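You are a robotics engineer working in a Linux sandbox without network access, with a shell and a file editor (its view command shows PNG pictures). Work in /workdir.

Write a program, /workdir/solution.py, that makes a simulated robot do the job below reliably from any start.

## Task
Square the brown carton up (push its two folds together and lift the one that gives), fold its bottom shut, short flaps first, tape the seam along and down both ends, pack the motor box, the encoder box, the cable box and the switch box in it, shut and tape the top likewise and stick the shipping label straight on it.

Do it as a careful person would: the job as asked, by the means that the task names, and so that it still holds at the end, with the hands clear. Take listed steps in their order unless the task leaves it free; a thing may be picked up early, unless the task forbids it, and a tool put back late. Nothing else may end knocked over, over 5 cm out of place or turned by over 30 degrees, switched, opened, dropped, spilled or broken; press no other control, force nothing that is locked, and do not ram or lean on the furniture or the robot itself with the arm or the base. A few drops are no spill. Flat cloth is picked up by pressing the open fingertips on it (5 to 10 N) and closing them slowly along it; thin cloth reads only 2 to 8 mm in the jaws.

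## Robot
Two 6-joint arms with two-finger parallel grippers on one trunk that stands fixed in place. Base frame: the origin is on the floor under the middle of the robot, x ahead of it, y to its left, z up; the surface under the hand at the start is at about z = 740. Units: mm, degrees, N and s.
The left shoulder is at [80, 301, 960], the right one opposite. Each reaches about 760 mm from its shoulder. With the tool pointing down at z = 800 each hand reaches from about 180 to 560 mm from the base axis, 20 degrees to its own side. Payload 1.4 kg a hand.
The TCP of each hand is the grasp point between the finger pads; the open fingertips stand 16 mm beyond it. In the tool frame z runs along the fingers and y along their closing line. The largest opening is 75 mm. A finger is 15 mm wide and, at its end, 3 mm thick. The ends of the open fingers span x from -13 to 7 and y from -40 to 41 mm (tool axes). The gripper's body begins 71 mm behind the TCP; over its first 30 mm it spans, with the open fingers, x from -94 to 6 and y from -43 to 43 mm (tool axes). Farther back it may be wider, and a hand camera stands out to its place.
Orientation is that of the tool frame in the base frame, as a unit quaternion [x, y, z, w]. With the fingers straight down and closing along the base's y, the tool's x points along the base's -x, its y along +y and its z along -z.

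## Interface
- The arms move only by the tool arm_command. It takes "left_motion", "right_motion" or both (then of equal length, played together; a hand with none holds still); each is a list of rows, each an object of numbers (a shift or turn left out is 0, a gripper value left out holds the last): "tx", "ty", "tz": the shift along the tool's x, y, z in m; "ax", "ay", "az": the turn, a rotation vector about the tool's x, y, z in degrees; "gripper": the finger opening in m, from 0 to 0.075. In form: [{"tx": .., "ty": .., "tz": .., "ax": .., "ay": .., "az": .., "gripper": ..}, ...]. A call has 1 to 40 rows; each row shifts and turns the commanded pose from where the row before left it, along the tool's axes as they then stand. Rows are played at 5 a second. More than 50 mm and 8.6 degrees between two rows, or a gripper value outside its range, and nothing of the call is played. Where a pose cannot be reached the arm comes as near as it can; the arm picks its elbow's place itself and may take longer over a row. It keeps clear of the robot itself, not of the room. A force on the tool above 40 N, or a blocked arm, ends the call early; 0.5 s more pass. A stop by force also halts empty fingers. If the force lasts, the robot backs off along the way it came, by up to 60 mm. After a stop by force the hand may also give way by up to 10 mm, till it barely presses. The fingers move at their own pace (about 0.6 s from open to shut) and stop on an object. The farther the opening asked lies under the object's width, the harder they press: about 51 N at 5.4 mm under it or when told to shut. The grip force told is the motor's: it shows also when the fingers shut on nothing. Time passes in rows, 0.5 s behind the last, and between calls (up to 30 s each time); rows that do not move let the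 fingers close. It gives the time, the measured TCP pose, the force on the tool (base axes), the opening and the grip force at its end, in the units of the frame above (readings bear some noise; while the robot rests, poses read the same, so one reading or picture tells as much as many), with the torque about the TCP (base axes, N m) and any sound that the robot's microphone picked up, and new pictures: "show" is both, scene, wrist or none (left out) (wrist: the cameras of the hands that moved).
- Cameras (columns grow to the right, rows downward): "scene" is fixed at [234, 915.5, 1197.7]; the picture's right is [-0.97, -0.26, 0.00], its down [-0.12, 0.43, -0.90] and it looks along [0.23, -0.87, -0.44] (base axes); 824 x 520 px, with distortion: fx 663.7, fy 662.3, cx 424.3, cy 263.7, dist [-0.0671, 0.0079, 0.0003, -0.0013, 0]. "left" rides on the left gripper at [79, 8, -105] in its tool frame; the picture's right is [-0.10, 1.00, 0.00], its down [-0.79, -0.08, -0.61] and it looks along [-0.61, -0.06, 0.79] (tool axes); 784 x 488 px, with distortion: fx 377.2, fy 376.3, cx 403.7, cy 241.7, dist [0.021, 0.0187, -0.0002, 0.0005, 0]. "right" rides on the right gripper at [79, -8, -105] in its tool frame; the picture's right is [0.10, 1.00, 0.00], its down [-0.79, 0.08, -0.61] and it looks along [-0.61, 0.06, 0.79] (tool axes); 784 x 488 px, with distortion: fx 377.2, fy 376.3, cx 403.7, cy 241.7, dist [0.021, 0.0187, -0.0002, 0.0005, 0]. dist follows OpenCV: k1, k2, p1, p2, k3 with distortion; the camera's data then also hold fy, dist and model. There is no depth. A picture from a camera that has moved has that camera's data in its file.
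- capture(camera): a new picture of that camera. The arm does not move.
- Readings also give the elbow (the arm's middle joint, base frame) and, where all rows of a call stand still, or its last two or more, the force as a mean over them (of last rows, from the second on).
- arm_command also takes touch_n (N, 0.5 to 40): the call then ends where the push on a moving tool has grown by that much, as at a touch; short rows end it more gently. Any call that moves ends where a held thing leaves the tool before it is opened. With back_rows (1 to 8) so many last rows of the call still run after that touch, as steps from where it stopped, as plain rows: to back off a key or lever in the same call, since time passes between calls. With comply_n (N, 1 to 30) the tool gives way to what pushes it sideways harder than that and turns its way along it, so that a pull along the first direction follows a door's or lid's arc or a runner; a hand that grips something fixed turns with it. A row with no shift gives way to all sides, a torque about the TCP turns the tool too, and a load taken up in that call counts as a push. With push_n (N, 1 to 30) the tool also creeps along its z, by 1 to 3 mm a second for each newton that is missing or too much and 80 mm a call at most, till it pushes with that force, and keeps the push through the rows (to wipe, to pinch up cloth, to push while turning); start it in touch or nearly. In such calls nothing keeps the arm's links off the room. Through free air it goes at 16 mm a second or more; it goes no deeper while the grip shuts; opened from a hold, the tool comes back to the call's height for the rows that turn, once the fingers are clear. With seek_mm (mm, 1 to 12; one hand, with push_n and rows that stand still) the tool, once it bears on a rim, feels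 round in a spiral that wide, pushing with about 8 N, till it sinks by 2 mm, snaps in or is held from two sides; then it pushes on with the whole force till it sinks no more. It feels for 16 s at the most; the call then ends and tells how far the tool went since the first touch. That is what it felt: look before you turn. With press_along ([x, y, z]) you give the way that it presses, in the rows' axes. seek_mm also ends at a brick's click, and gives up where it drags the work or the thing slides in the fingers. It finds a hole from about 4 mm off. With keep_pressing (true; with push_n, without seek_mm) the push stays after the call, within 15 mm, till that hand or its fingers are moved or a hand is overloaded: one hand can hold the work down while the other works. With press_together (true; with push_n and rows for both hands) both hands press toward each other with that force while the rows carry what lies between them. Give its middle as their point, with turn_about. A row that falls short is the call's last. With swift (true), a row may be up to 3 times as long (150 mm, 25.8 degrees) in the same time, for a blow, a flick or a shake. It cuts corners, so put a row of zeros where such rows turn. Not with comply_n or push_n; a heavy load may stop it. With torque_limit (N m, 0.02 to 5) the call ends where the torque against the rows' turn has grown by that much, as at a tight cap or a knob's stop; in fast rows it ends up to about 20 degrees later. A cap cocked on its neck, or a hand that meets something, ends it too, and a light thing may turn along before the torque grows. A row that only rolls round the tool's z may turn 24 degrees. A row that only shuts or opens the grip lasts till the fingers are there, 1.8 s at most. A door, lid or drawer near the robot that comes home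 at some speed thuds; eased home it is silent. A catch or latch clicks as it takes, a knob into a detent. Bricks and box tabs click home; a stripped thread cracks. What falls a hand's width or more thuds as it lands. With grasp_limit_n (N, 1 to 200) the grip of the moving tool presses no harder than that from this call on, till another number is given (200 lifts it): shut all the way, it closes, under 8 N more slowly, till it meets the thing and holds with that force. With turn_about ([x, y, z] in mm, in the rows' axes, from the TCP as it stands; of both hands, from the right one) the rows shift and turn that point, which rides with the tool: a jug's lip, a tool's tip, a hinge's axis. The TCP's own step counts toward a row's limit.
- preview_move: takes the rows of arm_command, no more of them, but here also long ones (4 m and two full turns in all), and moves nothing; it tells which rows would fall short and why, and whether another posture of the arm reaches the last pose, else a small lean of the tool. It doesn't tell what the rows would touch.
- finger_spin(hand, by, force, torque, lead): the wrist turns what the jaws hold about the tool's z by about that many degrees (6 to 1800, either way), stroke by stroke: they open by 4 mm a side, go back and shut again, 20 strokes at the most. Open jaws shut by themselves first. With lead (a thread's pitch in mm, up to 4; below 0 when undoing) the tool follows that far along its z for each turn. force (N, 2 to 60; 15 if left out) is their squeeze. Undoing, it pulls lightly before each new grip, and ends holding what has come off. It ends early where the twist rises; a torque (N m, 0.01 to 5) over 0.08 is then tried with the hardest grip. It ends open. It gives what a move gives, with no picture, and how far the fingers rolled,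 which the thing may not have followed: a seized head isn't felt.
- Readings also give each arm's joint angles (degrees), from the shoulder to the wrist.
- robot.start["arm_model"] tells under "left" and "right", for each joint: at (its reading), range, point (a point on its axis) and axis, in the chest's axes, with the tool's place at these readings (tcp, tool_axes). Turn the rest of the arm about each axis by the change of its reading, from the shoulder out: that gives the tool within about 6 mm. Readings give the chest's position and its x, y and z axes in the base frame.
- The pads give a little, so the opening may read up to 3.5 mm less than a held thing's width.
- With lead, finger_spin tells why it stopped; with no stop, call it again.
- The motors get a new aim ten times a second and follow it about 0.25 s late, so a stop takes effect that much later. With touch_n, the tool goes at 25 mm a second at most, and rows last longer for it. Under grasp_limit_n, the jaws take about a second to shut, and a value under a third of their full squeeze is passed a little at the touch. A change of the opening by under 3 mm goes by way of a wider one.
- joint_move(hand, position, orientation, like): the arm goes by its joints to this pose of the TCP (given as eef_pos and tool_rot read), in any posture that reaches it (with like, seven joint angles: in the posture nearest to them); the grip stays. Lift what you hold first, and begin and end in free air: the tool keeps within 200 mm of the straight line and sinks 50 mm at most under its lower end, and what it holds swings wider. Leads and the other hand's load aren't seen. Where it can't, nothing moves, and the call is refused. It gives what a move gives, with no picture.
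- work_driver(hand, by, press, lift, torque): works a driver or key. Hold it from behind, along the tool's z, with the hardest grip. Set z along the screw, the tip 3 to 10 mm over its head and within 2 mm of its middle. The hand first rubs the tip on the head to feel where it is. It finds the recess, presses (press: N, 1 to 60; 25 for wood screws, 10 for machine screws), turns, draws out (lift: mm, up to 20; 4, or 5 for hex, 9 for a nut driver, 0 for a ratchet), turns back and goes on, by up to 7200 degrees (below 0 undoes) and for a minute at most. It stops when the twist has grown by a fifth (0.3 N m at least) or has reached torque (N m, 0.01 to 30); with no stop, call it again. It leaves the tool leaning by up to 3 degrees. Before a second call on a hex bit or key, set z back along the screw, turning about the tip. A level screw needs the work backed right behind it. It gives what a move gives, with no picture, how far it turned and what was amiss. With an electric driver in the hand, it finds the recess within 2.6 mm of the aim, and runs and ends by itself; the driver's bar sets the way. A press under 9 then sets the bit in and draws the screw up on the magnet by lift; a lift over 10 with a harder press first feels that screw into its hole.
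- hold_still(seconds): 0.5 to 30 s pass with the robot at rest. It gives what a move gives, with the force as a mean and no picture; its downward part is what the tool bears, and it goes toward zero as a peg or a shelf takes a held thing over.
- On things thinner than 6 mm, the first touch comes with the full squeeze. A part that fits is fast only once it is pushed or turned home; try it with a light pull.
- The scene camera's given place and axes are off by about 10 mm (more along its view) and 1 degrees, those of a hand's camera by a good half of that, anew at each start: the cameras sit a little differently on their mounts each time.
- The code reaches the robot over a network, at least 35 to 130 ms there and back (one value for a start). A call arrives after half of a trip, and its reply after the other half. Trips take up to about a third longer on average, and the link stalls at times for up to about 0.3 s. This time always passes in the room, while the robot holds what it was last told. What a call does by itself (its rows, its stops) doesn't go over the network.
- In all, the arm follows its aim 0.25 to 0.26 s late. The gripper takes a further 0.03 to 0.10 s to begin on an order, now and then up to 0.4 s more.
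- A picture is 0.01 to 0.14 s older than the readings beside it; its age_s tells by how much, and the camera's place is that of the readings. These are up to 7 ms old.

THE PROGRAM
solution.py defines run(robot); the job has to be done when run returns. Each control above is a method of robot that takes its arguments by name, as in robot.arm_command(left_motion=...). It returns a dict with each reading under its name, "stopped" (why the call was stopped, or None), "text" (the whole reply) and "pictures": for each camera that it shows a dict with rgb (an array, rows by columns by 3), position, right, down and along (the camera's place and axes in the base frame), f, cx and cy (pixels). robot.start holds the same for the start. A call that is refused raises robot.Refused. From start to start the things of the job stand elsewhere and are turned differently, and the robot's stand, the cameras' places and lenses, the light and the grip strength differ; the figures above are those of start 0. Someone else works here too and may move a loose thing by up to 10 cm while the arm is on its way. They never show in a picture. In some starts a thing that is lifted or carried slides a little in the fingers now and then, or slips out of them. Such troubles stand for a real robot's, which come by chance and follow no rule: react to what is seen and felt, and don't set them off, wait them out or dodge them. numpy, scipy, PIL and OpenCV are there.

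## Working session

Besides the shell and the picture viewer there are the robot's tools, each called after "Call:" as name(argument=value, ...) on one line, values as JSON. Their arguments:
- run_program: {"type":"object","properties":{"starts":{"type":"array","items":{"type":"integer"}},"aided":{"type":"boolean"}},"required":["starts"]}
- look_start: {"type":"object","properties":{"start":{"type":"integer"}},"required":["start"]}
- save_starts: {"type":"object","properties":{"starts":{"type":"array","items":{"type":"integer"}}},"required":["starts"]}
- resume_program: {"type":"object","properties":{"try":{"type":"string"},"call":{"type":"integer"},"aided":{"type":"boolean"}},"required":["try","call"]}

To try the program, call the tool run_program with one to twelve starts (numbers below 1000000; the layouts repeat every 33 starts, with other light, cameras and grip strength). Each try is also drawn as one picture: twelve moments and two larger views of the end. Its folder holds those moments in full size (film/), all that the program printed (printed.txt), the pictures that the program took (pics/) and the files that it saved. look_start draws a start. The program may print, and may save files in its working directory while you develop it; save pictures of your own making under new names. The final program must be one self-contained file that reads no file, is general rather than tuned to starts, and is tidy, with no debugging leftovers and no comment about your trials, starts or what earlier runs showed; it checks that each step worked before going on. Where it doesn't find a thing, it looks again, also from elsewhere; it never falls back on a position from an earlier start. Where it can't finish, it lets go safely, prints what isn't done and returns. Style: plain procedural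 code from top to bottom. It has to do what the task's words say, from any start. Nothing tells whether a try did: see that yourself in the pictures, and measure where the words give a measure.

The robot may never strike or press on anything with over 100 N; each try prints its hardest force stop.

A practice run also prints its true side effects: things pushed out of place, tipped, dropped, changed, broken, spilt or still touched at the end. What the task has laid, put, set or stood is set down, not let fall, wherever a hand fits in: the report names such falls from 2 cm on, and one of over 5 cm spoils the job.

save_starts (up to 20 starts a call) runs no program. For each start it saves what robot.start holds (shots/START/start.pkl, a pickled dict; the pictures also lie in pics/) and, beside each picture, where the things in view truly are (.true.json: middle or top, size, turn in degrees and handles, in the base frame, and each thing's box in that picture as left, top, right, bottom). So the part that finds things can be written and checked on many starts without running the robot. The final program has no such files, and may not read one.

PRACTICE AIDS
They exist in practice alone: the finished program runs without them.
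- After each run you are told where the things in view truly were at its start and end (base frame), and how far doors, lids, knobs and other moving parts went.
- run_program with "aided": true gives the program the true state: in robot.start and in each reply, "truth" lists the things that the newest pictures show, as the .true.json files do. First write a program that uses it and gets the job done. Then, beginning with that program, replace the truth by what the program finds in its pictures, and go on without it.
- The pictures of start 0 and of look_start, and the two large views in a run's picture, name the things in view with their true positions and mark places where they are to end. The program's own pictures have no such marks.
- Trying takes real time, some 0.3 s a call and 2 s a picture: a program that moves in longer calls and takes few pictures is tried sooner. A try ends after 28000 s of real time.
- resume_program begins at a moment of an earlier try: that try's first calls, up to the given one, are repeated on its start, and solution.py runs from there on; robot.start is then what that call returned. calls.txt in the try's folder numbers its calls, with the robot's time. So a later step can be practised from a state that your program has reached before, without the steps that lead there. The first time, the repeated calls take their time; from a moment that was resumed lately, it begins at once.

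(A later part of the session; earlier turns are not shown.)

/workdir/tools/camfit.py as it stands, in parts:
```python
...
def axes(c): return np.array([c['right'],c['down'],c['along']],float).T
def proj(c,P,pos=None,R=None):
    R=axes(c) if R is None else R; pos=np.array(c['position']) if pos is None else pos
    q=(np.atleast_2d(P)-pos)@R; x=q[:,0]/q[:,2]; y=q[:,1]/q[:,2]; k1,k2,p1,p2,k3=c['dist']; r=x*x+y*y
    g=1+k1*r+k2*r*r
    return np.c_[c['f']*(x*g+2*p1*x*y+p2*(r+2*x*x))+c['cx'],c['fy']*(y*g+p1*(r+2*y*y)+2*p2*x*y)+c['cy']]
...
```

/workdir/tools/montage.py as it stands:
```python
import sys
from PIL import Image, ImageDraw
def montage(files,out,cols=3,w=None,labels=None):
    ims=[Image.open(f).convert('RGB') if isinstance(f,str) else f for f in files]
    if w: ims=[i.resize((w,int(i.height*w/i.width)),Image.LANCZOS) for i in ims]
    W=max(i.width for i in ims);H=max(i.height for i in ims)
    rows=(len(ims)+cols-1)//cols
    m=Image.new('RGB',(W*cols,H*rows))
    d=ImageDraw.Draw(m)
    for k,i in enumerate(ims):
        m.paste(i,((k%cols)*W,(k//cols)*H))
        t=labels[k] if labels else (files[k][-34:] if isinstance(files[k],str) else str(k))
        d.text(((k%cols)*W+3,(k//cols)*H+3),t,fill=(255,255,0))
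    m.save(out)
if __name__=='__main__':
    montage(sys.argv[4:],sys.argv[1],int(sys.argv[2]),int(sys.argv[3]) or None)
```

```bash
cd /workdir; mkdir -p src; cat > src/motion.py <<'E'
import numpy as np
import cv2
from scipy.optimize import least_squares
from scipy.spatial.transform import Rotation

# ---------------------------------------------------------------- geometry

X, Y, Z = np.eye(3)
DOWN = np.diag([-1.0, 1.0, -1.0])
TABLE = 740.0
SIDES = ("left", "right")
SIGN = {"left": 1.0, "right": -1.0}
OTHER = {"left": "right", "right": "left"}


class Failed(Exception):
    """A step of the job did not work and cannot be put right."""


def vec(*values):
    return np.array(values, float)


def unit(v):
    return v / np.linalg.norm(v)


def turn(axis, degrees):
    return Rotation.from_rotvec(unit(np.asarray(axis, float)) * np.radians(degrees)).as_matrix()


def rotvec(R):
    return np.degrees(Rotation.from_matrix(R).as_rotvec())


def from_rotvec(degrees):
    return Rotation.from_rotvec(np.radians(degrees)).as_matrix()


def heading(degrees):
    return vec(np.cos(np.radians(degrees)), np.sin(np.radians(degrees)), 0)


def bearing(v):
    return np.degrees(np.arctan2(v[1], v[0]))


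def wrap(degrees, period=360.0):
    return (degrees + period / 2) % period - period / 2


def tool(along, camera_side):
    """Tool orientation with the fingers along one direction and the camera toward another."""
    z = unit(np.asarray(along, float))
    x = unit(camera_side - z * np.dot(camera_side, z))
    return np.column_stack([x, np.cross(z, x), z])


# ---------------------------------------------------------------- arm model

SHOULDER = {"left": vec(60, 300, 960), "right": vec(60, -300, 960)}
UPPER_ARM, FOREARM, FOREARM_BEND, WRIST_LINK, HAND, TCP_OFFSET = 264.0, 252.2, 13.75, 74.0, 166.3, 44.0
JOINT_LOW = vec(-148, -88, 16, -88, -88, -118)
JOINT_HIGH = vec(148, 118, 175, 88, 88, 118)


def joints_for(side, p, R):
    """Azimuth, shoulder, elbow, pitch, yaw and roll for a tool pose; the elbow goes under its limit out of reach."""
    w = p - HAND * R[:, 2] - TCP_OFFSET * R[:, 0] - SHOULDER[side]
    azimuth = bearing(w)
    out, across, z = heading(azimuth), heading(azimuth + 90), R[:, 2]
    slope = (np.arctan2(z @ out, z[2]) + np.pi / 4) % (2 * np.pi) - np.pi / 4
    x0 = np.cross(across, np.sin(slope) * out + np.cos(slope) * Z)
    roll = np.arctan2(R[:, 0] @ np.cross(z, x0), R[:, 0] @ x0)
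    a = w @ out - 20 - WRIST_LINK * np.sin(slope)
    b = w[2] - WRIST_LINK * np.cos(slope)
    c = (a * a + b * b - UPPER_ARM ** 2 - FOREARM ** 2) / (2 * UPPER_ARM * FOREARM)
    bend = np.arccos(np.clip(c, -1, 1))
    shoulder = np.degrees(np.arctan2(a, b) - np.arctan2(FOREARM * np.sin(bend), UPPER_ARM + FOREARM * np.cos(bend)))
    elbow = np.degrees(bend) + FOREARM_BEND
    return vec(azimuth, shoulder, elbow - 100 * max(c - 1, 0), np.degrees(slope) - shoulder - elbow,
               np.degrees(np.arcsin(np.clip(z @ across, -1, 1))), np.degrees(roll))


def pose_for(side, q):
    def link(angle):
        return np.sin(np.radians(angle)) * heading(q[0]) + np.cos(np.radians(angle)) * Z

    slope = q[1] + q[2] + q[3]
    w = (SHOULDER[side] + 20 * heading(q[0]) + UPPER_ARM * link(q[1])
         + FOREARM * link(q[1] + q[2] - FOREARM_BEND) + WRIST_LINK * link(slope))
    R = turn(Z, q[0]) @ turn(Y, slope) @ turn(X, -q[4]) @ turn(Z, q[5])
    return w + HAND * R[:, 2] + TCP_OFFSET * R[:, 0], R


def margin(side, p, R):
    """Degrees that the tightest joint has left at a tool pose; negative out of reach."""
    q = joints_for(side, p, R)
    return min((q - JOINT_LOW).min(), (JOINT_HIGH - q).min())


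# ---------------------------------------------------------------- motion

state = {"robot": None, "reading": None, "aim": {}}


def measured(side):
    r = state["reading"]
    return np.array(r[side + "_eef_pos"], float), Rotation.from_quat(r[side + "_tool_rot"]).as_matrix()


def opening(side):
    return state["reading"][side + "_gripper_width"]


def force(side):
    r = state["reading"]
    return np.array(r.get(side + "_mean force", r[side + "_wrist_force"]), float)


def aim(side):
    return state["aim"][side]


def begin(robot):
    state["robot"], state["reading"] = robot, robot.start
    for side in SIDES:
        state["aim"][side] = measured(side)


def between(a, b, t):
    return a[0] + t * (b[0] - a[0]), a[1] @ from_rotvec(t * rotvec(a[1].T @ b[1]))


def play(paths, grips=None, **options):
    """Play one pose per row for each hand in paths; returns why the robot stopped, or None."""
    count = len(next(iter(paths.values())))
    for first in range(0, count, 40):
        motions = {}
        for side, path in paths.items():
            rows, (p, R) = [], aim(side)
            for p2, R2 in path[first:first + 40]:
                step = np.r_[R.T @ (p2 - p) / 1000, rotvec(R.T @ R2)]
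                rows.append(dict(zip(("tx", "ty", "tz", "ax", "ay", "az"), map(float, step))))
                p, R = p2, R2
            if grips and side in grips:
                rows[0]["gripper"] = float(np.clip(grips[side], 0, 75)) / 1000
            motions[side + "_motion"] = rows
            state["aim"][side] = p, R
        state["reading"] = state["robot"].arm_command(**motions, **options)
        if state["reading"]["stopped"]:
            for side in paths:
                state["aim"][side] = measured(side)
            return state["reading"]["stopped"]
    return None


def move(speed=200, spin=40, grips=None, **arguments):
    """Move hands in straight lines through their waypoints, in step; speed in mm/s, spin in degrees/s."""
    ways = {side: arguments.pop(side) for side in SIDES if side in arguments}
    ways = {side: [aim(side)] + (way if isinstance(way, list) else [way]) for side, way in ways.items()}
    paths = {side: [] for side in ways}
    for k in range(1, max(map(len, ways.values()))):
        legs = {side: (way[min(k - 1, len(way) - 1)], way[min(k, len(way) - 1)]) for side, way in ways.items()}
        seconds = max(max(np.linalg.norm(b[0] - a[0]) / speed, np.linalg.norm(rotvec(a[1].T @ b[1])) / spin)
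                      for a, b in legs.values())
        count = max(1, int(np.ceil(seconds * 5)))
        for side, (a, b) in legs.items():
            paths[side] += [between(a, b, (i + 1) / count) for i in range(count)]
    return play(paths, grips, **arguments)


def swing(grips=None, **goals):
    """Move hands to their goals with every joint turning evenly."""
    ends = {side: (joints_for(side, *aim(side)), joints_for(side, *goal)) for side, goal in goals.items()}
    ways = {side: [pose_for(side, a + (b - a) * t) for t in np.linspace(0, 1, 61)[1:-1]] + [goals[side]]
            for side, (a, b) in ends.items()}
    paths, last = {side: [] for side in ways}, {side: aim(side) for side in ways}
    for k in range(60):
        far = k == 59 or any(np.linalg.norm(way[k + 1][0] - last[side][0]) > 46
                             or np.linalg.norm(rotvec(last[side][1].T @ way[k + 1][1])) > 8.2 for side, way in ways.items())
        if far:
            for side, way in ways.items():
                paths[side].append(way[k])
                last[side] = way[k]
    return move(speed=245, spin=42.5, grips=grips, **paths)


def grip(rows=1, **widths):
    options = {key: widths.pop(key) for key in list(widths) if key not in SIDES}
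    return play({side: [aim(side)] * rows for side in widths}, widths, **options)


def picture(camera):
    return state["robot"].capture(camera=camera)["pictures"][camera]
E
cat > src/dev.py <<'E'

# ---------------------------------------------------------------- DEV ONLY
import json, pickle, time
np.set_printoptions(precision=1, suppress=True, linewidth=200)
_log = open('log.txt', 'a', buffering=1)
_n = [0]
def log(*a):
    print(*a, file=_log)
class Spy:
    def __init__(s, r):
        s.r = r; s.start = r.start; s.Refused = r.Refused; s.n = 0; s.truth = r.start.get('truth'); s.t0=time.time()
    def __getattr__(s, name):
        def f(**k):
            r = getattr(s.r, name)(**k); s.n += 1
            if 'truth' in r: s.truth = r['truth']
            if 'time' in r:
                o = {a: b for a, b in k.items() if 'motion' not in a}
                t = f"#{s.n} t={r['time']} rt={time.time()-s.t0:.0f} {o if o else ''}"
                for side in SIDES:
                    if side + '_motion' in k or name != 'arm_command':
                        p = np.array(r[side + '_eef_pos']); e = p - state['aim'][side][0]
                        t += f" {side[0].upper()}{p} e{e} F{np.array(r[side+'_wrist_force'])} w{r[side+'_gripper_width']}"
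                extra = [l for l in r['text'].split('\n') if not l.startswith(('left_', 'right_', 'time', 'chest', 'left joints', 'right joints'))]
                log(t, ('STOP ' + str(r['stopped'])) if r['stopped'] else '', ' ; '.join(extra))
            return r
        return f
def snap(*cams, tag=''):
    out = []
    for c in cams:
        pic = picture(c); _n[0] += 1
        name = f's{_n[0]:02d}_{tag}_{c}'
        cv2.imwrite(name + '.png', pic['rgb'][..., ::-1])
        d = {k: v for k, v in pic.items() if k != 'rgb'}
        pickle.dump({'cam': d, 'truth': state['robot'].truth, 'reading': {k: v for k, v in state['reading'].items() if k not in ('pictures', 'text', 'truth')}}, open(name + '.pkl', 'wb'))
        log('snap', name, 'call', state['robot'].n); out.append(pic)
    return out
def truth(name=None):
    T = {t['name']: t for t in state['robot'].truth}
    return T if name is None else T.get(name)
def logtruth(key='carton'):
    o = []
    for n, t in truth().items():
        if key in n:
            n = n.replace('brown carton ', '')
            o.append(f"{n}={t['now']:.0f}" if 'now' in t else f"{n}@{t.get('centre', t.get('top'))} yaw{t['yaw']} tilt{t.get('tilt')}")
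    log('   TRUE', '; '.join(o))
E
cat > tools/build.sh <<'E'
#!/bin/bash
# usage: build.sh exp.py  -> solution.py = motion + dev + exp
cd /workdir; cat src/motion.py src/dev.py "$@" > solution.py; python3 -m py_compile solution.py
E
chmod +x tools/build.sh; mkdir -p exp; cat > exp/e1.py <<'E'
def look_pose(side, target, dist, az, el, roll=0):
    """camera looks at target (image point slightly above centre) from azimuth az, elevation el"""
    d = np.cos(np.radians(el))*heading(az) - np.sin(np.radians(el))*Z
    R = tool(d, -Z*np.cos(np.radians(el)) - heading(az)*np.sin(np.radians(el)))
    R = turn(d, roll) @ R @ turn(Y, 22)
    cam = target - dist*d
    return cam - R @ vec(79, 8*SIGN[side], -105), R
def run(robot):
    begin(Spy(robot))
    c = vec(440, 70, 750)
    swing(left=(vec(250,480,960),DOWN))
    for az, el, dist, roll in [(30,70,400,0),(30,70,400,-50),(30,70,400,50),(45,50,400,0),(45,35,400,0),(20,60,300,0),(70,60,380,0),(0,60,350,0),(45,50,400,90),(45,50,400,-90),(45,75,300,0),(30,70,400,0)]:
        g = look_pose('right', c, dist, az, el, roll)
        m = margin('right', *g); log(az, el, dist, roll, g[0], m)
        if m > 2:
            swing(right=g); snap('right', tag='cal')
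    gun = vec(520,-330,770)
    for t, az, el, dist in [(gun,0,88,200),(vec(570,-330,770),0,85,170),(vec(440,-320,770),0,80,280),(vec(690,-357,815),0,50,220),(vec(570,-330,770),-70,45,220)]:
        g = look_pose('right', t, dist, az, el); m = margin('right', *g); log(t, g[0], m)
        if m > 2:
            swing(right=g); snap('right', tag='gun')
    swing(right=(vec(380,-60,950),DOWN))
    for az, el, dist in [(-80,10,300),(-50,10,300)]:
        g = look_pose('left', vec(400,-60,1010), dist, az, el); m = margin('left', *g); log(g[0], m)
        if m > 2:
            swing(left=g); snap('left', tag='hand')
    move(right=(vec(380,-60,950),turn(Z,-50)@DOWN)); snap('left', tag='hand')
    grip(right=0); snap('left','right', tag='hand')
    move(right=(vec(380,-60,950),turn(Z,130)@DOWN)); snap('left', tag='hand')
E
tools/build.sh exp/e1.py; python3 - <<'E'
import sys; sys.path.insert(0,'/workdir/src')
from motion import *
rng=np.random.default_rng(0)
for i in range(3):
    q=rng.uniform([-40,0,50,-50,-60,-100],[40,40,120,80,60,100]); print(np.abs(joints_for('left',*pose_for('left',q))-q).max())
E
```

```text
1.4210854715202004e-13
4.263256414560601e-14
2.842170943040401e-14
```

Call:
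run_program(starts=[0], aided=true)

```text
start 0: the program ran to its end; ended at 39 s after 25 calls; force stops 0; side effects: none; picture: runs/004_start0/film.png
truly, at the start (base frame, mm): brown carton middle [479.0, 141.0, 742.0], turned -117.0 degrees; motor box middle [312.0, 371.0, 760.0], turned -100.0 degrees; brown carton inside top [439.0, 161.0, 828.0], turned -117.0 degrees; encoder box middle [396.0, 385.0, 757.0], turned -99.0 degrees; cable box middle [511.0, 357.0, 754.0], turned -138.0 degrees; switch box middle [596.0, 461.0, 755.0], turned -160.0 degrees; shipping label middle [706.0, -357.0, 815.0], turned -86.0 degrees; brown carton right bottom flap middle [307.0, -2.0, 745.0], turned to -0.0 degrees (shut 90.0, open 0.0); brown carton back bottom flap middle [319.0, 31.0, 752.0], turned to 0.0 degrees (shut 90.0, open 0.0); brown carton back wall middle [403.0, -11.0, 752.0], turned to 178.0 degrees (shut 90.0, open 0.0); brown carton left bottom flap middle [415.0, 213.0, 749.0], turned to 0.0 degrees (shut 90.0, open 0.0); brown carton front bottom flap middle [395.0, 183.0, 742.0], turned to 0.0 degrees (shut 90.0, open 0.0); brown carton left wall middle [495.0, 172.0, 749.0], turned to 2.0 degrees (shut 90.0, open 0.0); brown carton back top flap middle [487.0, -53.0, 752.0], turned to 0.0 degrees (shut 90.0, open 0.0); tennis ball middle [454.0, 564.0, 777.0], turned -91.0 degrees; white dish middle [454.0, 564.0, 751.0], turned -91.0 degrees
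truly, at the end (base frame, mm): brown carton middle [479.0, 141.0, 742.0], turned -117.0 degrees; motor box middle [312.0, 371.0, 760.0], turned -100.0 degrees; brown carton inside top [439.0, 161.0, 828.0], turned -117.0 degrees; encoder box middle [396.0, 385.0, 757.0], turned -99.0 degrees; cable box middle [511.0, 357.0, 754.0], turned -138.0 degrees; switch box middle [596.0, 461.0, 755.0], turned -160.0 degrees; shipping label middle [706.0, -357.0, 815.0], turned -86.0 degrees; brown carton back wall middle [403.0, -11.0, 752.0], turned to 178.0 degrees (shut 90.0, open 0.0); brown carton back top flap middle [487.0, -53.0, 752.0], turned to 0.0 degrees (shut 90.0, open 0.0); brown carton right bottom flap middle [307.0, -2.0, 745.0], turned to -0.0 degrees (shut 90.0, open 0.0); brown carton back bottom flap middle [319.0, 31.0, 752.0], turned to 0.0 degrees (shut 90.0, open 0.0); red tape gun middle [436.0, -309.0, 769.0], turned 14.0 degrees; brown carton front top flap middle [563.0, 98.0, 742.0], turned to 0.0 degrees (shut 90.0, open 0.0); brown carton front bottom flap middle [395.0, 183.0, 742.0], turned to 0.0 degrees (shut 90.0, open 0.0); brown carton left wall middle [495.0, 172.0, 749.0], turned to 2.0 degrees (shut 90.0, open 0.0); brown carton left top flap middle [575.0, 132.0, 749.0], turned to 0.0 degrees (shut 90.0, open 0.0)
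truly, parts that move: brown carton right bottom flap turns from 90 (shut) to 0 (open) degrees: -0 at the start, -0 to -0 on the way, -0 at the end; brown carton back bottom flap turns from 90 (shut) to 0 (open) degrees: 0 at the start, 0 to 0 on the way, 0 at the end; brown carton back wall turns from 90 (shut) to 0 (open) degrees: 178 at the start, 178 to 178 on the way, 178 at the end; brown carton left bottom flap turns from 90 (shut) to 0 (open) degrees: 0 at the start, 0 to 0 on the way, 0 at the end; brown carton front bottom flap turns from 90 (shut) to 0 (open) degrees: 0 at the start, 0 to 0 on the way, 0 at the end; brown carton left wall turns from 90 (shut) to 0 (open) degrees: 2 at the start, 2 to 2 on the way, 2 at the end; brown carton back top flap turns from 90 (shut) to 0 (open) degrees: 0 at the start, 0 to 0 on the way, 0 at the end; brown carton front top flap turns from 90 (shut) to 0 (open) degrees: 0 at the start, 0 to 0 on the way, 0 at the end
```

```bash
cd /workdir/runs/004_start0; cut -c1-150 log.txt | grep -v snap; python3 ../../tools/montage.py /tmp/a.png 2 0 s*_gun_*.png s*_hand_*.png; ls s*.png
```

```text
#1 t=1.6 rt=2  L[252.4 480.9 959.8] e[ 2.4  0.9 -0.2] F[ 0.8 -0.6  0.3] w75.1  
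30 70 400 0 [ 382.7   46.2 1018.2] -58.72548795105062
30 70 400 -50 [ 356.3   57.6 1011.9] -44.16893455369038
30 70 400 50 [ 392.3   18.4 1016.1] -14.640476825952675
45 50 400 0 [328.6 -30.1 981. ] 27.386196644684034
#2 t=3.3 rt=4  R[328.  -28.6 978.8] e[-0.6  1.5 -2.2] F[ 1.3  3.  -1.3] w75.1  
45 35 400 0 [289.9 -68.7 934.4] 49.963905518179544
#4 t=4.5 rt=7  R[289.1 -67.7 935. ] e[-0.8  1.   0.6] F[1.9 2.4 1.4] w75.1  
20 60 300 0 [383.6  58.  916.8] 2.790822696825458
#6 t=6.1 rt=9  R[382.7  57.8 915.1] e[-0.9 -0.2 -1.7] F[-4.1 -5.  -0.6] w75.1  
70 60 380 0 [399.3 -18.6 986.1] -2.6673705523738818
0 60 350 0 [357.8  78.  960.1] -11.197236231376188
45 50 400 90 [344.2 -73.8 964.3] 50.42667162499868
#8 t=8.7 rt=14  R[345.3 -71.7 963.8] e[ 1.1  2.1 -0.5] F[0.7 1.3 2.4] w75.1  
45 50 400 -90 [287.6 -34.5 954. ] 49.27042476040711
#10 t=15.4 rt=21  R[287.8 -33.7 952.9] e[ 0.2  0.8 -1.1] F[-0.6  0.8  1.1] w75.1  
45 75 300 0 [425.8  67.1 925.9] -76.97493795648451
30 70 400 0 [ 382.7   46.2 1018.2] -58.72548795105062
[ 520. -330.  770.] [ 551.3 -322.   844.2] -75.02126881047438
[ 570. -330.  770.] [ 600.  -322.   815.8] -106.77928649923395
[ 440. -320.  770.] [ 446.8 -312.   926.6] -7.612857755329344
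[ 690. -357.  815.] [ 656.2 -349.   908.1] -53.093813797124014
[ 570. -330.  770.] [ 563.2 -288.   859.8] 20.44639032271428
#12 t=22.2 rt=27  R[ 563.5 -285.7  863.1] e[0.3 2.3 3.3] F[5.7 0.5 0.8] w75.1  
#14 t=24.9 rt=31  R[380.7 -60.1 947.6] e[ 0.7 -0.1 -2.4] F[4.9 3.3 1.2] w75.1  
[ 363.6  100.6 1073.4] 38.58189479709433
#15 t=28.3 rt=33  L[ 364.5  103.6 1069.2] e[ 0.9  3.  -4.2] F[0.5 0.8 1.2] w75.1  
[ 288.1   60.9 1073.4] 54.28007427509975
#17 t=29.9 rt=37  L[ 289.3   61.7 1073.7] e[1.2 0.8 0.3] F[ 0.6 -1.1  1.2] w75.1  
#19 t=31.9 rt=41  R[378.7 -59.1 947.7] e[-1.3  0.9 -2.3] F[-1.9 -1.1 -1. ] w75.1  
#21 t=33.2 rt=43  R[379.2 -59.4 948.1] e[-0.8  0.6 -1.9] F[ 1.6  0.6 -0.3] w0.0  
#24 t=38.5 rt=50  R[379.7 -59.9 948.1] e[-0.3  0.1 -1.9] F[5.1 3.6 2.1] w0.0  
s01_cal_right.png
s02_cal_right.png
s03_cal_right.png
s04_cal_right.png
s05_cal_right.png
s06_gun_right.png
s07_hand_left.png
s08_hand_left.png
s09_hand_left.png
s10_hand_left.png
s11_hand_right.png
s12_hand_left.png
```

View /tmp/a.png

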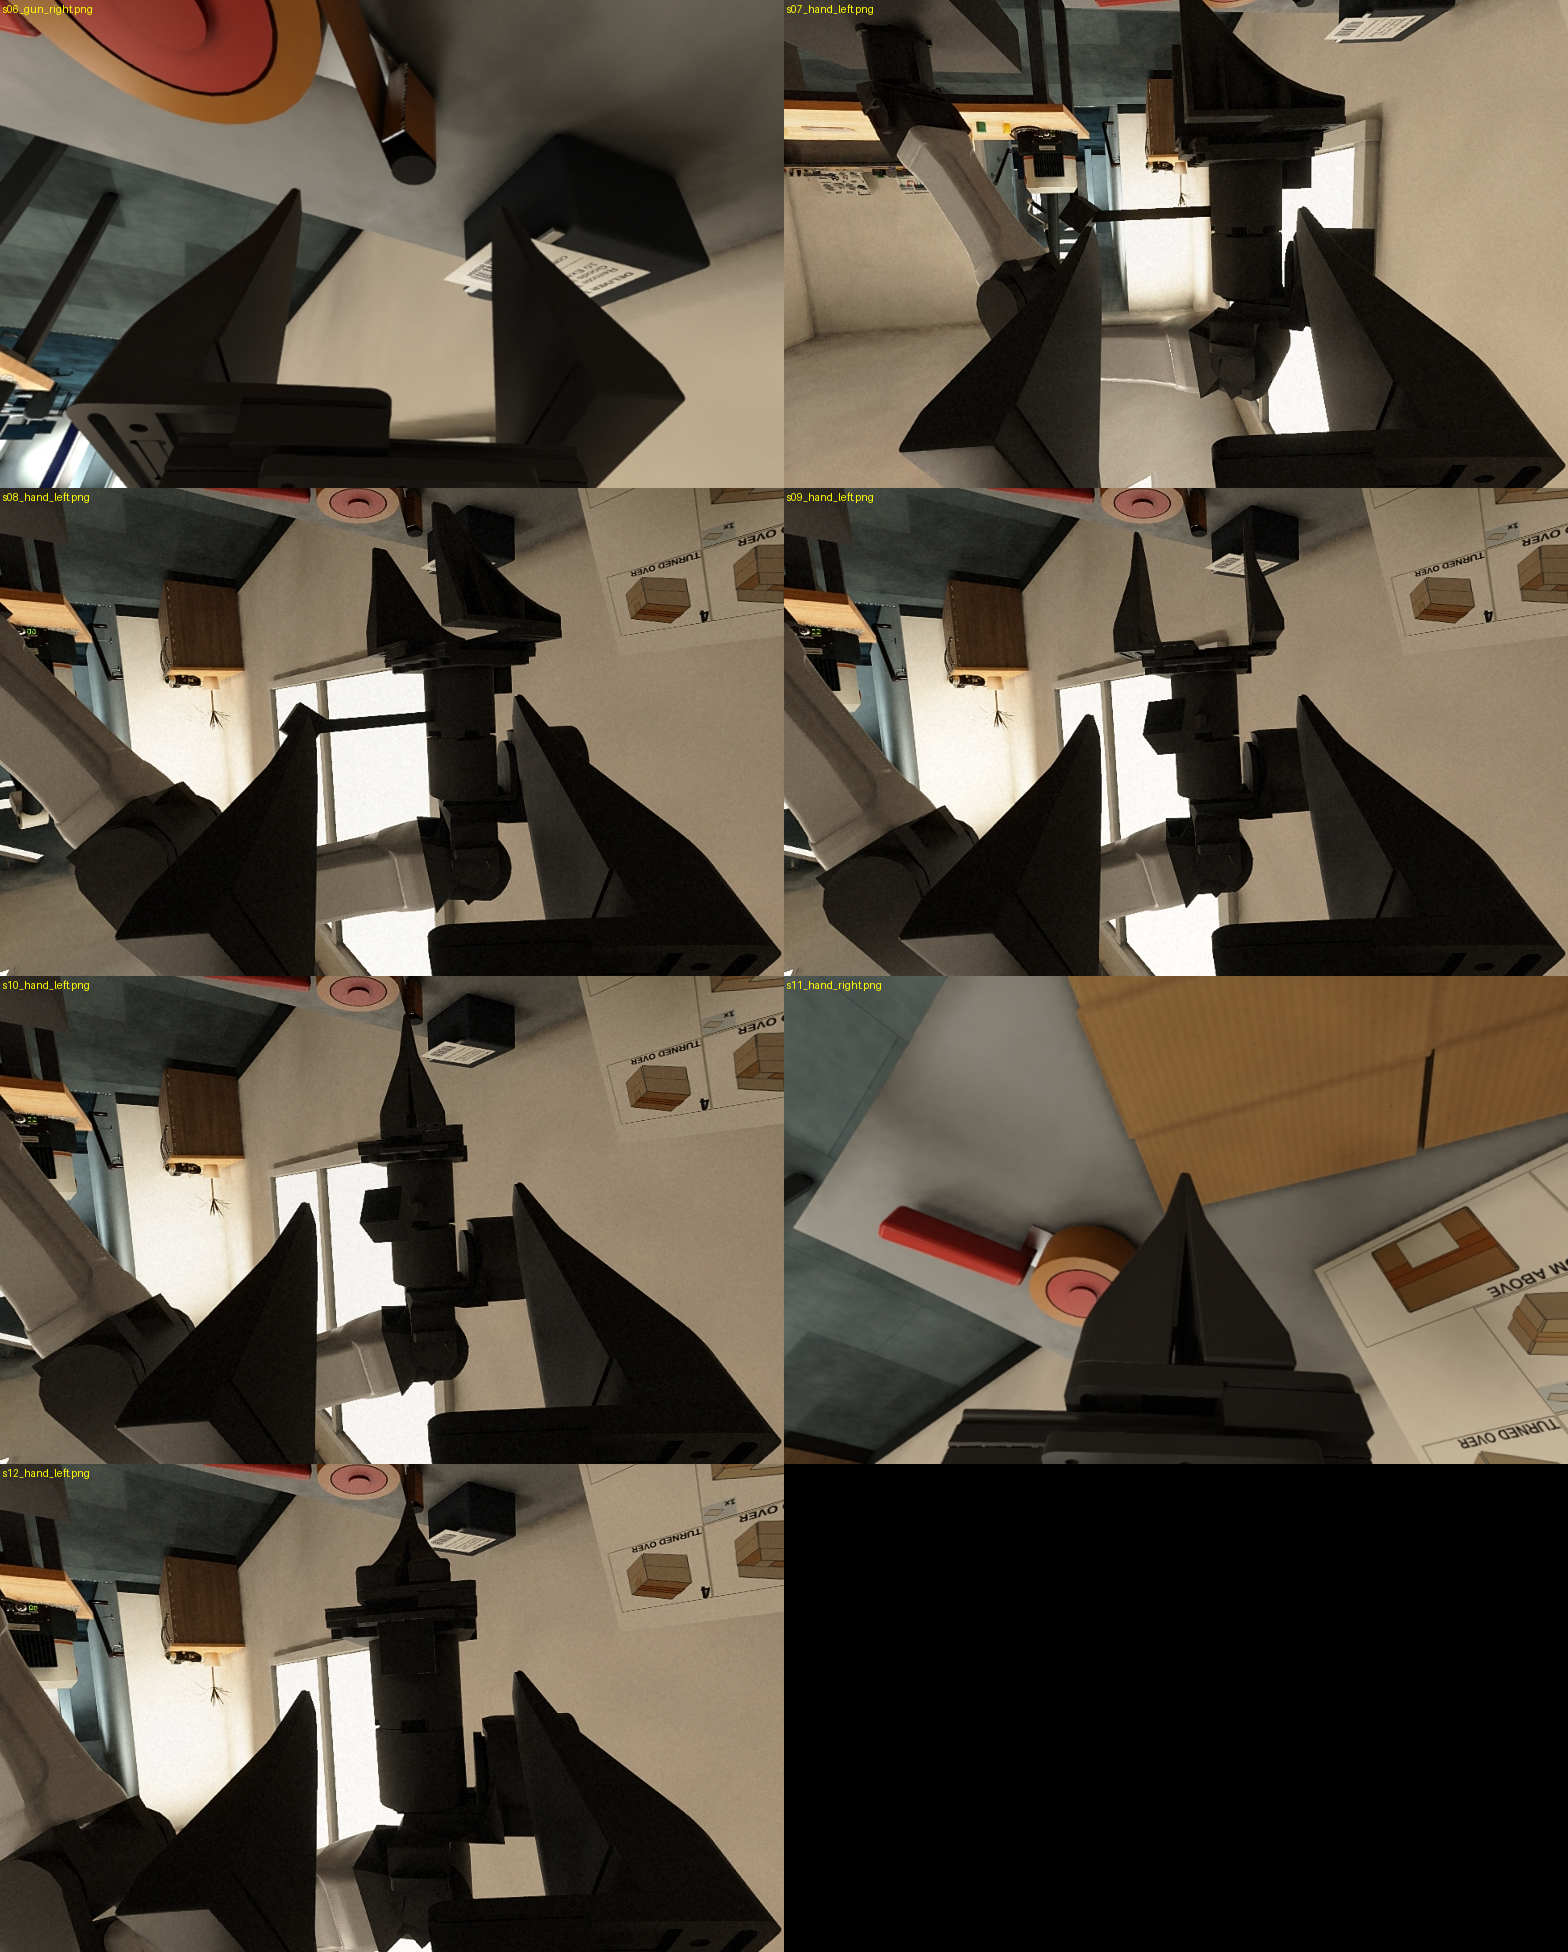

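```bash
cd /workdir; cat > tools/calib.py <<'E'
import sys; sys.path.insert(0,'/workdir/src'); sys.path.insert(0,'/workdir/tools')
from motion import *
from camfit import proj, axes
import pickle, glob, json
from scipy.ndimage import map_coordinates, gaussian_filter
np.set_printoptions(precision=1, suppress=True, linewidth=200)
def outline(c,yaw):
    u=heading(yaw); v=heading(yaw+90); c=vec(c[0],c[1],0)
    P=lambda a,b,z:c+a*u+b*v+z*Z
    H=136
    return [(P(-120,-H,746),P(48,-H,750)),(P(54,-H,752),P(288,-H,752)),(P(291,-H,750),P(291,H,750)),(P(288,H,752),P(54,H,752)),(P(48,H,750),P(-120,H,746)),(P(-121,H,744),P(-121,-H,744))]
def fitcam(c,rgb,segs,draw=None):
    f=gaussian_filter(rgb.astype(float),(0.8,0.8,0))+8; s=np.clip(np.log(f[...,0]/f[...,2]),0.2,0.9); lum=f.mean(2)
    P=[];D=[]
    for a,b in segs:
        for t in np.linspace(0.04,0.96,25): P.append(a+t*(b-a)); D.append(unit(b-a))
    P=np.array(P);D=np.array(D); N=np.cross(D,Z); x=np.zeros(6)
    cam=lambda x:(np.array(c['position'])+x[:3],from_rotvec(x[3:])@axes(c))
    for rng in [50,40,25,12,6,4]:
        u=proj(c,P,*cam(x)); t=proj(c,P+D,*cam(x))-u; n=np.c_[t[:,1],-t[:,0]]; n/=np.linalg.norm(n,axis=1)[:,None]
        n*=np.sign(((proj(c,P+N,*cam(x))-u)*n).sum(1))[:,None]
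        k=np.arange(-rng-3,rng+3.1,0.5); S=u[:,None]+k[None,:,None]*n[:,None]
        v=map_coordinates(s,[S[...,1],S[...,0]],order=1,cval=np.nan); L=map_coordinates(lum,[S[...,1],S[...,0]],order=1,cval=np.nan)
        g=v[:,:-6]-v[:,6:]; g[~(L[:,6:]>65)]=0; g=np.nan_to_num(g); j=g.argmax(1); ok=(g.max(1)>0.2)
        q=u+k[j+3][:,None]*n
        r=least_squares(lambda x:np.r_[((proj(c,P[ok],*cam(x))-q[ok])*n[ok]).sum(1),x[:3]/20,x[3:]/5],x,loss='cauchy',f_scale=max(1,rng/6)); x=r.x
    if draw is not None:
        im=rgb[...,::-1].copy()
        for p in q[ok]: cv2.circle(im,tuple(p.round().astype(int)),2,(0,255,0),-1)
        for p in proj(c,P,*cam(x)): cv2.circle(im,tuple(p.round().astype(int)),1,(0,0,255),-1)
        cv2.imwrite(draw,im)
    return x,ok.sum(),np.median(np.abs(r.fun[:-6]))
if __name__=='__main__':
  for f in sorted(glob.glob(sys.argv[1]+'/s*_cal_*.pkl')):
    d=pickle.load(open(f,'rb')); rgb=cv2.imread(f[:-4]+'.png')[...,::-1]; side=f[:-4].split('_')[-1]
    t=[t for t in d['truth'] if t['name']=='brown carton'] or t
    x,n,e=fitcam(d['cam'],rgb,outline(t[0]['centre'],t[0]['yaw']),'/tmp/fit_'+f.split('/')[-1][:3]+'.png')
    p=np.array(d['reading'][side+'_eef_pos']); R=Rotation.from_quat(d['reading'][side+'_tool_rot']).as_matrix(); cp=np.array(d['cam']['position'])
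    dp=cp+x[:3]+from_rotvec(x[3:])@(p-cp)-p
    print(f.split('/')[-1][:3],side[0],'q',joints_for(side,p,R).round(),n,f'{e:.1f}','rot base',x[3:],'tool',R.T@x[3:],'tcp',dp,'tool',R.T@dp)
E
cat > exp/e2.py <<'E'
def look_pose(side, target, dist, az, el, roll=0):
    d = np.cos(np.radians(el))*heading(az) - np.sin(np.radians(el))*Z
    R = tool(d, -Z*np.cos(np.radians(el)) - heading(az)*np.sin(np.radians(el)))
    R = turn(d, roll) @ R @ turn(Y, 22)
    cam = target - dist*d
    return cam - R @ vec(79, 8*SIGN[side], -105), R
def run(robot):
    begin(Spy(robot))
    t = truth('brown carton'); c = np.array(t['centre']) + 85*heading(t['yaw'])
    rng = np.random.default_rng(1)
    for side in ('right','left'):
        o = OTHER[side]
        swing(**{o:(vec(250,480*SIGN[o],1000),DOWN)})
        n = 0; G=[]
        while len(G) < 14:
            g = look_pose(side, c, rng.uniform(380,480), -SIGN[side]*rng.uniform(-20,110), rng.uniform(35,80), rng.uniform(-110,110))
            if margin(side,*g) > 4 and g[0][2]>900 and g[0][0]>220 and g[0][0]<450: G.append(g)
        G.sort(key=lambda g: joints_for(side,*g)[5])
        for g in G:
            swing(**{side:g}); snap(side, tag='cal')
E
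tools/build.sh exp/e2.py
```

```text
(no output)
```

Call:
run_program(starts=[4,8], aided=true)

```text
start 4: the program ran to its end; ended at 61 s after 58 calls; force stops 0; side effects: none; picture: runs/005_start4/film.png
truly, at the start (base frame, mm): brown carton middle [430.0, 105.0, 742.0], turned -90.0 degrees; motor box middle [492.0, 329.0, 760.0], turned -51.0 degrees; brown carton inside top [385.0, 105.0, 828.0], turned -90.0 degrees; encoder box middle [512.0, 459.0, 757.0], turned -89.0 degrees; cable box middle [634.0, 184.0, 754.0], turned -118.0 degrees; switch box middle [625.0, 440.0, 755.0], turned 146.0 degrees; shipping label middle [625.0, -335.0, 815.0], turned -90.0 degrees; tennis ball middle [360.0, 500.0, 777.0], turned -90.0 degrees; brown carton back bottom flap middle [336.0, -65.0, 752.0], turned to 0.0 degrees (shut 90.0, open 0.0); brown carton right bottom flap middle [340.0, -100.0, 745.0], turned to -0.0 degrees (shut 90.0, open 0.0); white dish middle [360.0, 500.0, 751.0], turned -90.0 degrees; brown carton back wall middle [430.0, -65.0, 752.0], turned to 178.0 degrees (shut 90.0, open 0.0); brown carton front bottom flap middle [336.0, 105.0, 742.0], turned to 0.0 degrees (shut 90.0, open 0.0); brown carton right wall middle [430.0, -100.0, 745.0], turned to 2.0 degrees (shut 90.0, open 0.0); blue shorts middle [26.0, 643.0, 766.0], its own corners (two of the hem, then the upper outer ends) [[76.0, 628.0, 741.0], [-6.0, 598.0, 741.0], [-17.0, 655.0, 761.0], [-9.0, 674.0, 741.0]], the middle of its top edge [-56.0, 623.0, 759.0], 28% lying open; brown carton left bottom flap middle [340.0, 140.0, 749.0], turned to 0.0 degrees (shut 90.0, open 0.0)
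truly, at the end (base frame, mm): motor box middle [492.0, 329.0, 760.0], turned -51.0 degrees; brown carton inside top [385.0, 105.0, 828.0], turned -90.0 degrees; encoder box middle [512.0, 459.0, 757.0], turned -89.0 degrees; cable box middle [634.0, 184.0, 754.0], turned -118.0 degrees; shipping label middle [625.0, -335.0, 815.0], turned -90.0 degrees; brown carton left wall middle [430.0, 140.0, 749.0], turned to 2.0 degrees (shut 90.0, open 0.0); brown carton left bottom flap middle [340.0, 140.0, 749.0], turned to 0.0 degrees (shut 90.0, open 0.0); brown carton front bottom flap middle [336.0, 105.0, 742.0], turned to 0.0 degrees (shut 90.0, open 0.0); brown carton left top flap middle [520.0, 140.0, 749.0], turned to 0.0 degrees (shut 90.0, open 0.0); brown carton front top flap middle [524.0, 105.0, 742.0], turned to 0.0 degrees (shut 90.0, open 0.0); red tape gun middle [394.0, -356.0, 769.0], turned 10.0 degrees; brown carton back wall middle [430.0, -65.0, 752.0], turned to 178.0 degrees (shut 90.0, open 0.0); brown carton back bottom flap middle [336.0, -65.0, 752.0], turned to 0.0 degrees (shut 90.0, open 0.0); brown carton back top flap middle [524.0, -65.0, 752.0], turned to 0.0 degrees (shut 90.0, open 0.0); brown carton right wall middle [430.0, -100.0, 745.0], turned to 2.0 degrees (shut 90.0, open 0.0); brown carton right bottom flap middle [340.0, -100.0, 745.0], turned to -0.0 degrees (shut 90.0, open 0.0)
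truly, parts that move: brown carton back bottom flap turns from 90 (shut) to 0 (open) degrees: 0 at the start, 0 to 0 on the way, 0 at the end; brown carton right bottom flap turns from 90 (shut) to 0 (open) degrees: -0 at the start, -0 to -0 on the way, -0 at the end; brown carton back wall turns from 90 (shut) to 0 (open) degrees: 178 at the start, 178 to 178 on the way, 178 at the end; brown carton front bottom flap turns from 90 (shut) to 0 (open) degrees: 0 at the start, 0 to 0 on the way, 0 at the end; brown carton right wall turns from 90 (shut) to 0 (open) degrees: 2 at the start, 2 to 2 on the way, 2 at the end; brown carton left bottom flap turns from 90 (shut) to 0 (open) degrees: 0 at the start, 0 to 0 on the way, 0 at the end; brown carton left wall turns from 90 (shut) to 0 (open) degrees: 2 at the start, 2 to 2 on the way, 2 at the end; brown carton back top flap turns from 90 (shut) to 0 (open) degrees: 0 at the start, 0 to 0 on the way, 0 at the end

start 8: the program ran to its end; ended at 65 s after 58 calls; force stops 0; side effects: none; picture: runs/005_start8/film.png
truly, at the start (base frame, mm): brown carton middle [430.0, 55.0, 742.0], turned -90.0 degrees; motor box middle [316.0, 315.0, 760.0], turned 42.0 degrees; brown carton inside top [385.0, 55.0, 828.0], turned -90.0 degrees; encoder box middle [464.0, 268.0, 757.0], turned 155.0 degrees; cable box middle [639.0, 77.0, 754.0], turned -105.0 degrees; switch box middle [702.0, 307.0, 755.0], turned 176.0 degrees; shipping label middle [625.0, -385.0, 815.0], turned -90.0 degrees; brown carton back bottom flap middle [336.0, -115.0, 752.0], turned to 0.0 degrees (shut 90.0, open 0.0); brown carton right bottom flap middle [340.0, -150.0, 745.0], turned to -0.0 degrees (shut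 90.0, open 0.0); brown carton front bottom flap middle [336.0, 55.0, 742.0], turned to 0.0 degrees (shut 90.0, open 0.0); brown carton left bottom flap middle [340.0, 90.0, 749.0], turned to 0.0 degrees (shut 90.0, open 0.0); brown carton back wall middle [430.0, -115.0, 752.0], turned to 178.0 degrees (shut 90.0, open 0.0); tennis ball middle [360.0, 450.0, 777.0], turned -90.0 degrees; brown carton right wall middle [430.0, -150.0, 745.0], turned to 2.0 degrees (shut 90.0, open 0.0); brown carton left wall middle [430.0, 90.0, 749.0], turned to 2.0 degrees (shut 90.0, open 0.0); white dish middle [360.0, 450.0, 751.0], turned -90.0 degrees
truly, at the end (base frame, mm): brown carton middle [430.0, 55.0, 742.0], turned -90.0 degrees; brown carton inside top [385.0, 55.0, 828.0], turned -90.0 degrees; encoder box middle [464.0, 268.0, 757.0], turned 155.0 degrees; cable box middle [639.0, 77.0, 754.0], turned -105.0 degrees; switch box middle [702.0, 307.0, 755.0], turned 176.0 degrees; shipping label middle [625.0, -385.0, 815.0], turned -90.0 degrees; brown carton left wall middle [430.0, 90.0, 749.0], turned to 2.0 degrees (shut 90.0, open 0.0); brown carton left bottom flap middle [340.0, 90.0, 749.0], turned to 0.0 degrees (shut 90.0, open 0.0); brown carton front bottom flap middle [336.0, 55.0, 742.0], turned to 0.0 degrees (shut 90.0, open 0.0); brown carton left top flap middle [520.0, 90.0, 749.0], turned to 0.0 degrees (shut 90.0, open 0.0); brown carton front top flap middle [524.0, 55.0, 742.0], turned to 0.0 degrees (shut 90.0, open 0.0); red tape gun middle [394.0, -406.0, 769.0], turned 10.0 degrees; brown carton back wall middle [430.0, -115.0, 752.0], turned to 178.0 degrees (shut 90.0, open 0.0); brown carton back bottom flap middle [336.0, -115.0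, 752.0], turned to 0.0 degrees (shut 90.0, open 0.0); brown carton back top flap middle [524.0, -115.0, 752.0], turned to 0.0 degrees (shut 90.0, open 0.0); brown carton right wall middle [430.0, -150.0, 745.0], turned to 2.0 degrees (shut 90.0, open 0.0)
truly, parts that move: brown carton back bottom flap turns from 90 (shut) to 0 (open) degrees: 0 at the start, 0 to 0 on the way, 0 at the end; brown carton right bottom flap turns from 90 (shut) to 0 (open) degrees: -0 at the start, -0 to -0 on the way, -0 at the end; brown carton front bottom flap turns from 90 (shut) to 0 (open) degrees: 0 at the start, 0 to 0 on the way, 0 at the end; brown carton left bottom flap turns from 90 (shut) to 0 (open) degrees: 0 at the start, 0 to 0 on the way, 0 at the end; brown carton back wall turns from 90 (shut) to 0 (open) degrees: 178 at the start, 178 to 178 on the way, 178 at the end; brown carton right wall turns from 90 (shut) to 0 (open) degrees: 2 at the start, 2 to 2 on the way, 2 at the end; brown carton left wall turns from 90 (shut) to 0 (open) degrees: 2 at the start, 2 to 2 on the way, 2 at the end; brown carton back top flap turns from 90 (shut) to 0 (open) degrees: 0 at the start, 0 to 0 on the way, 0 at the end
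```

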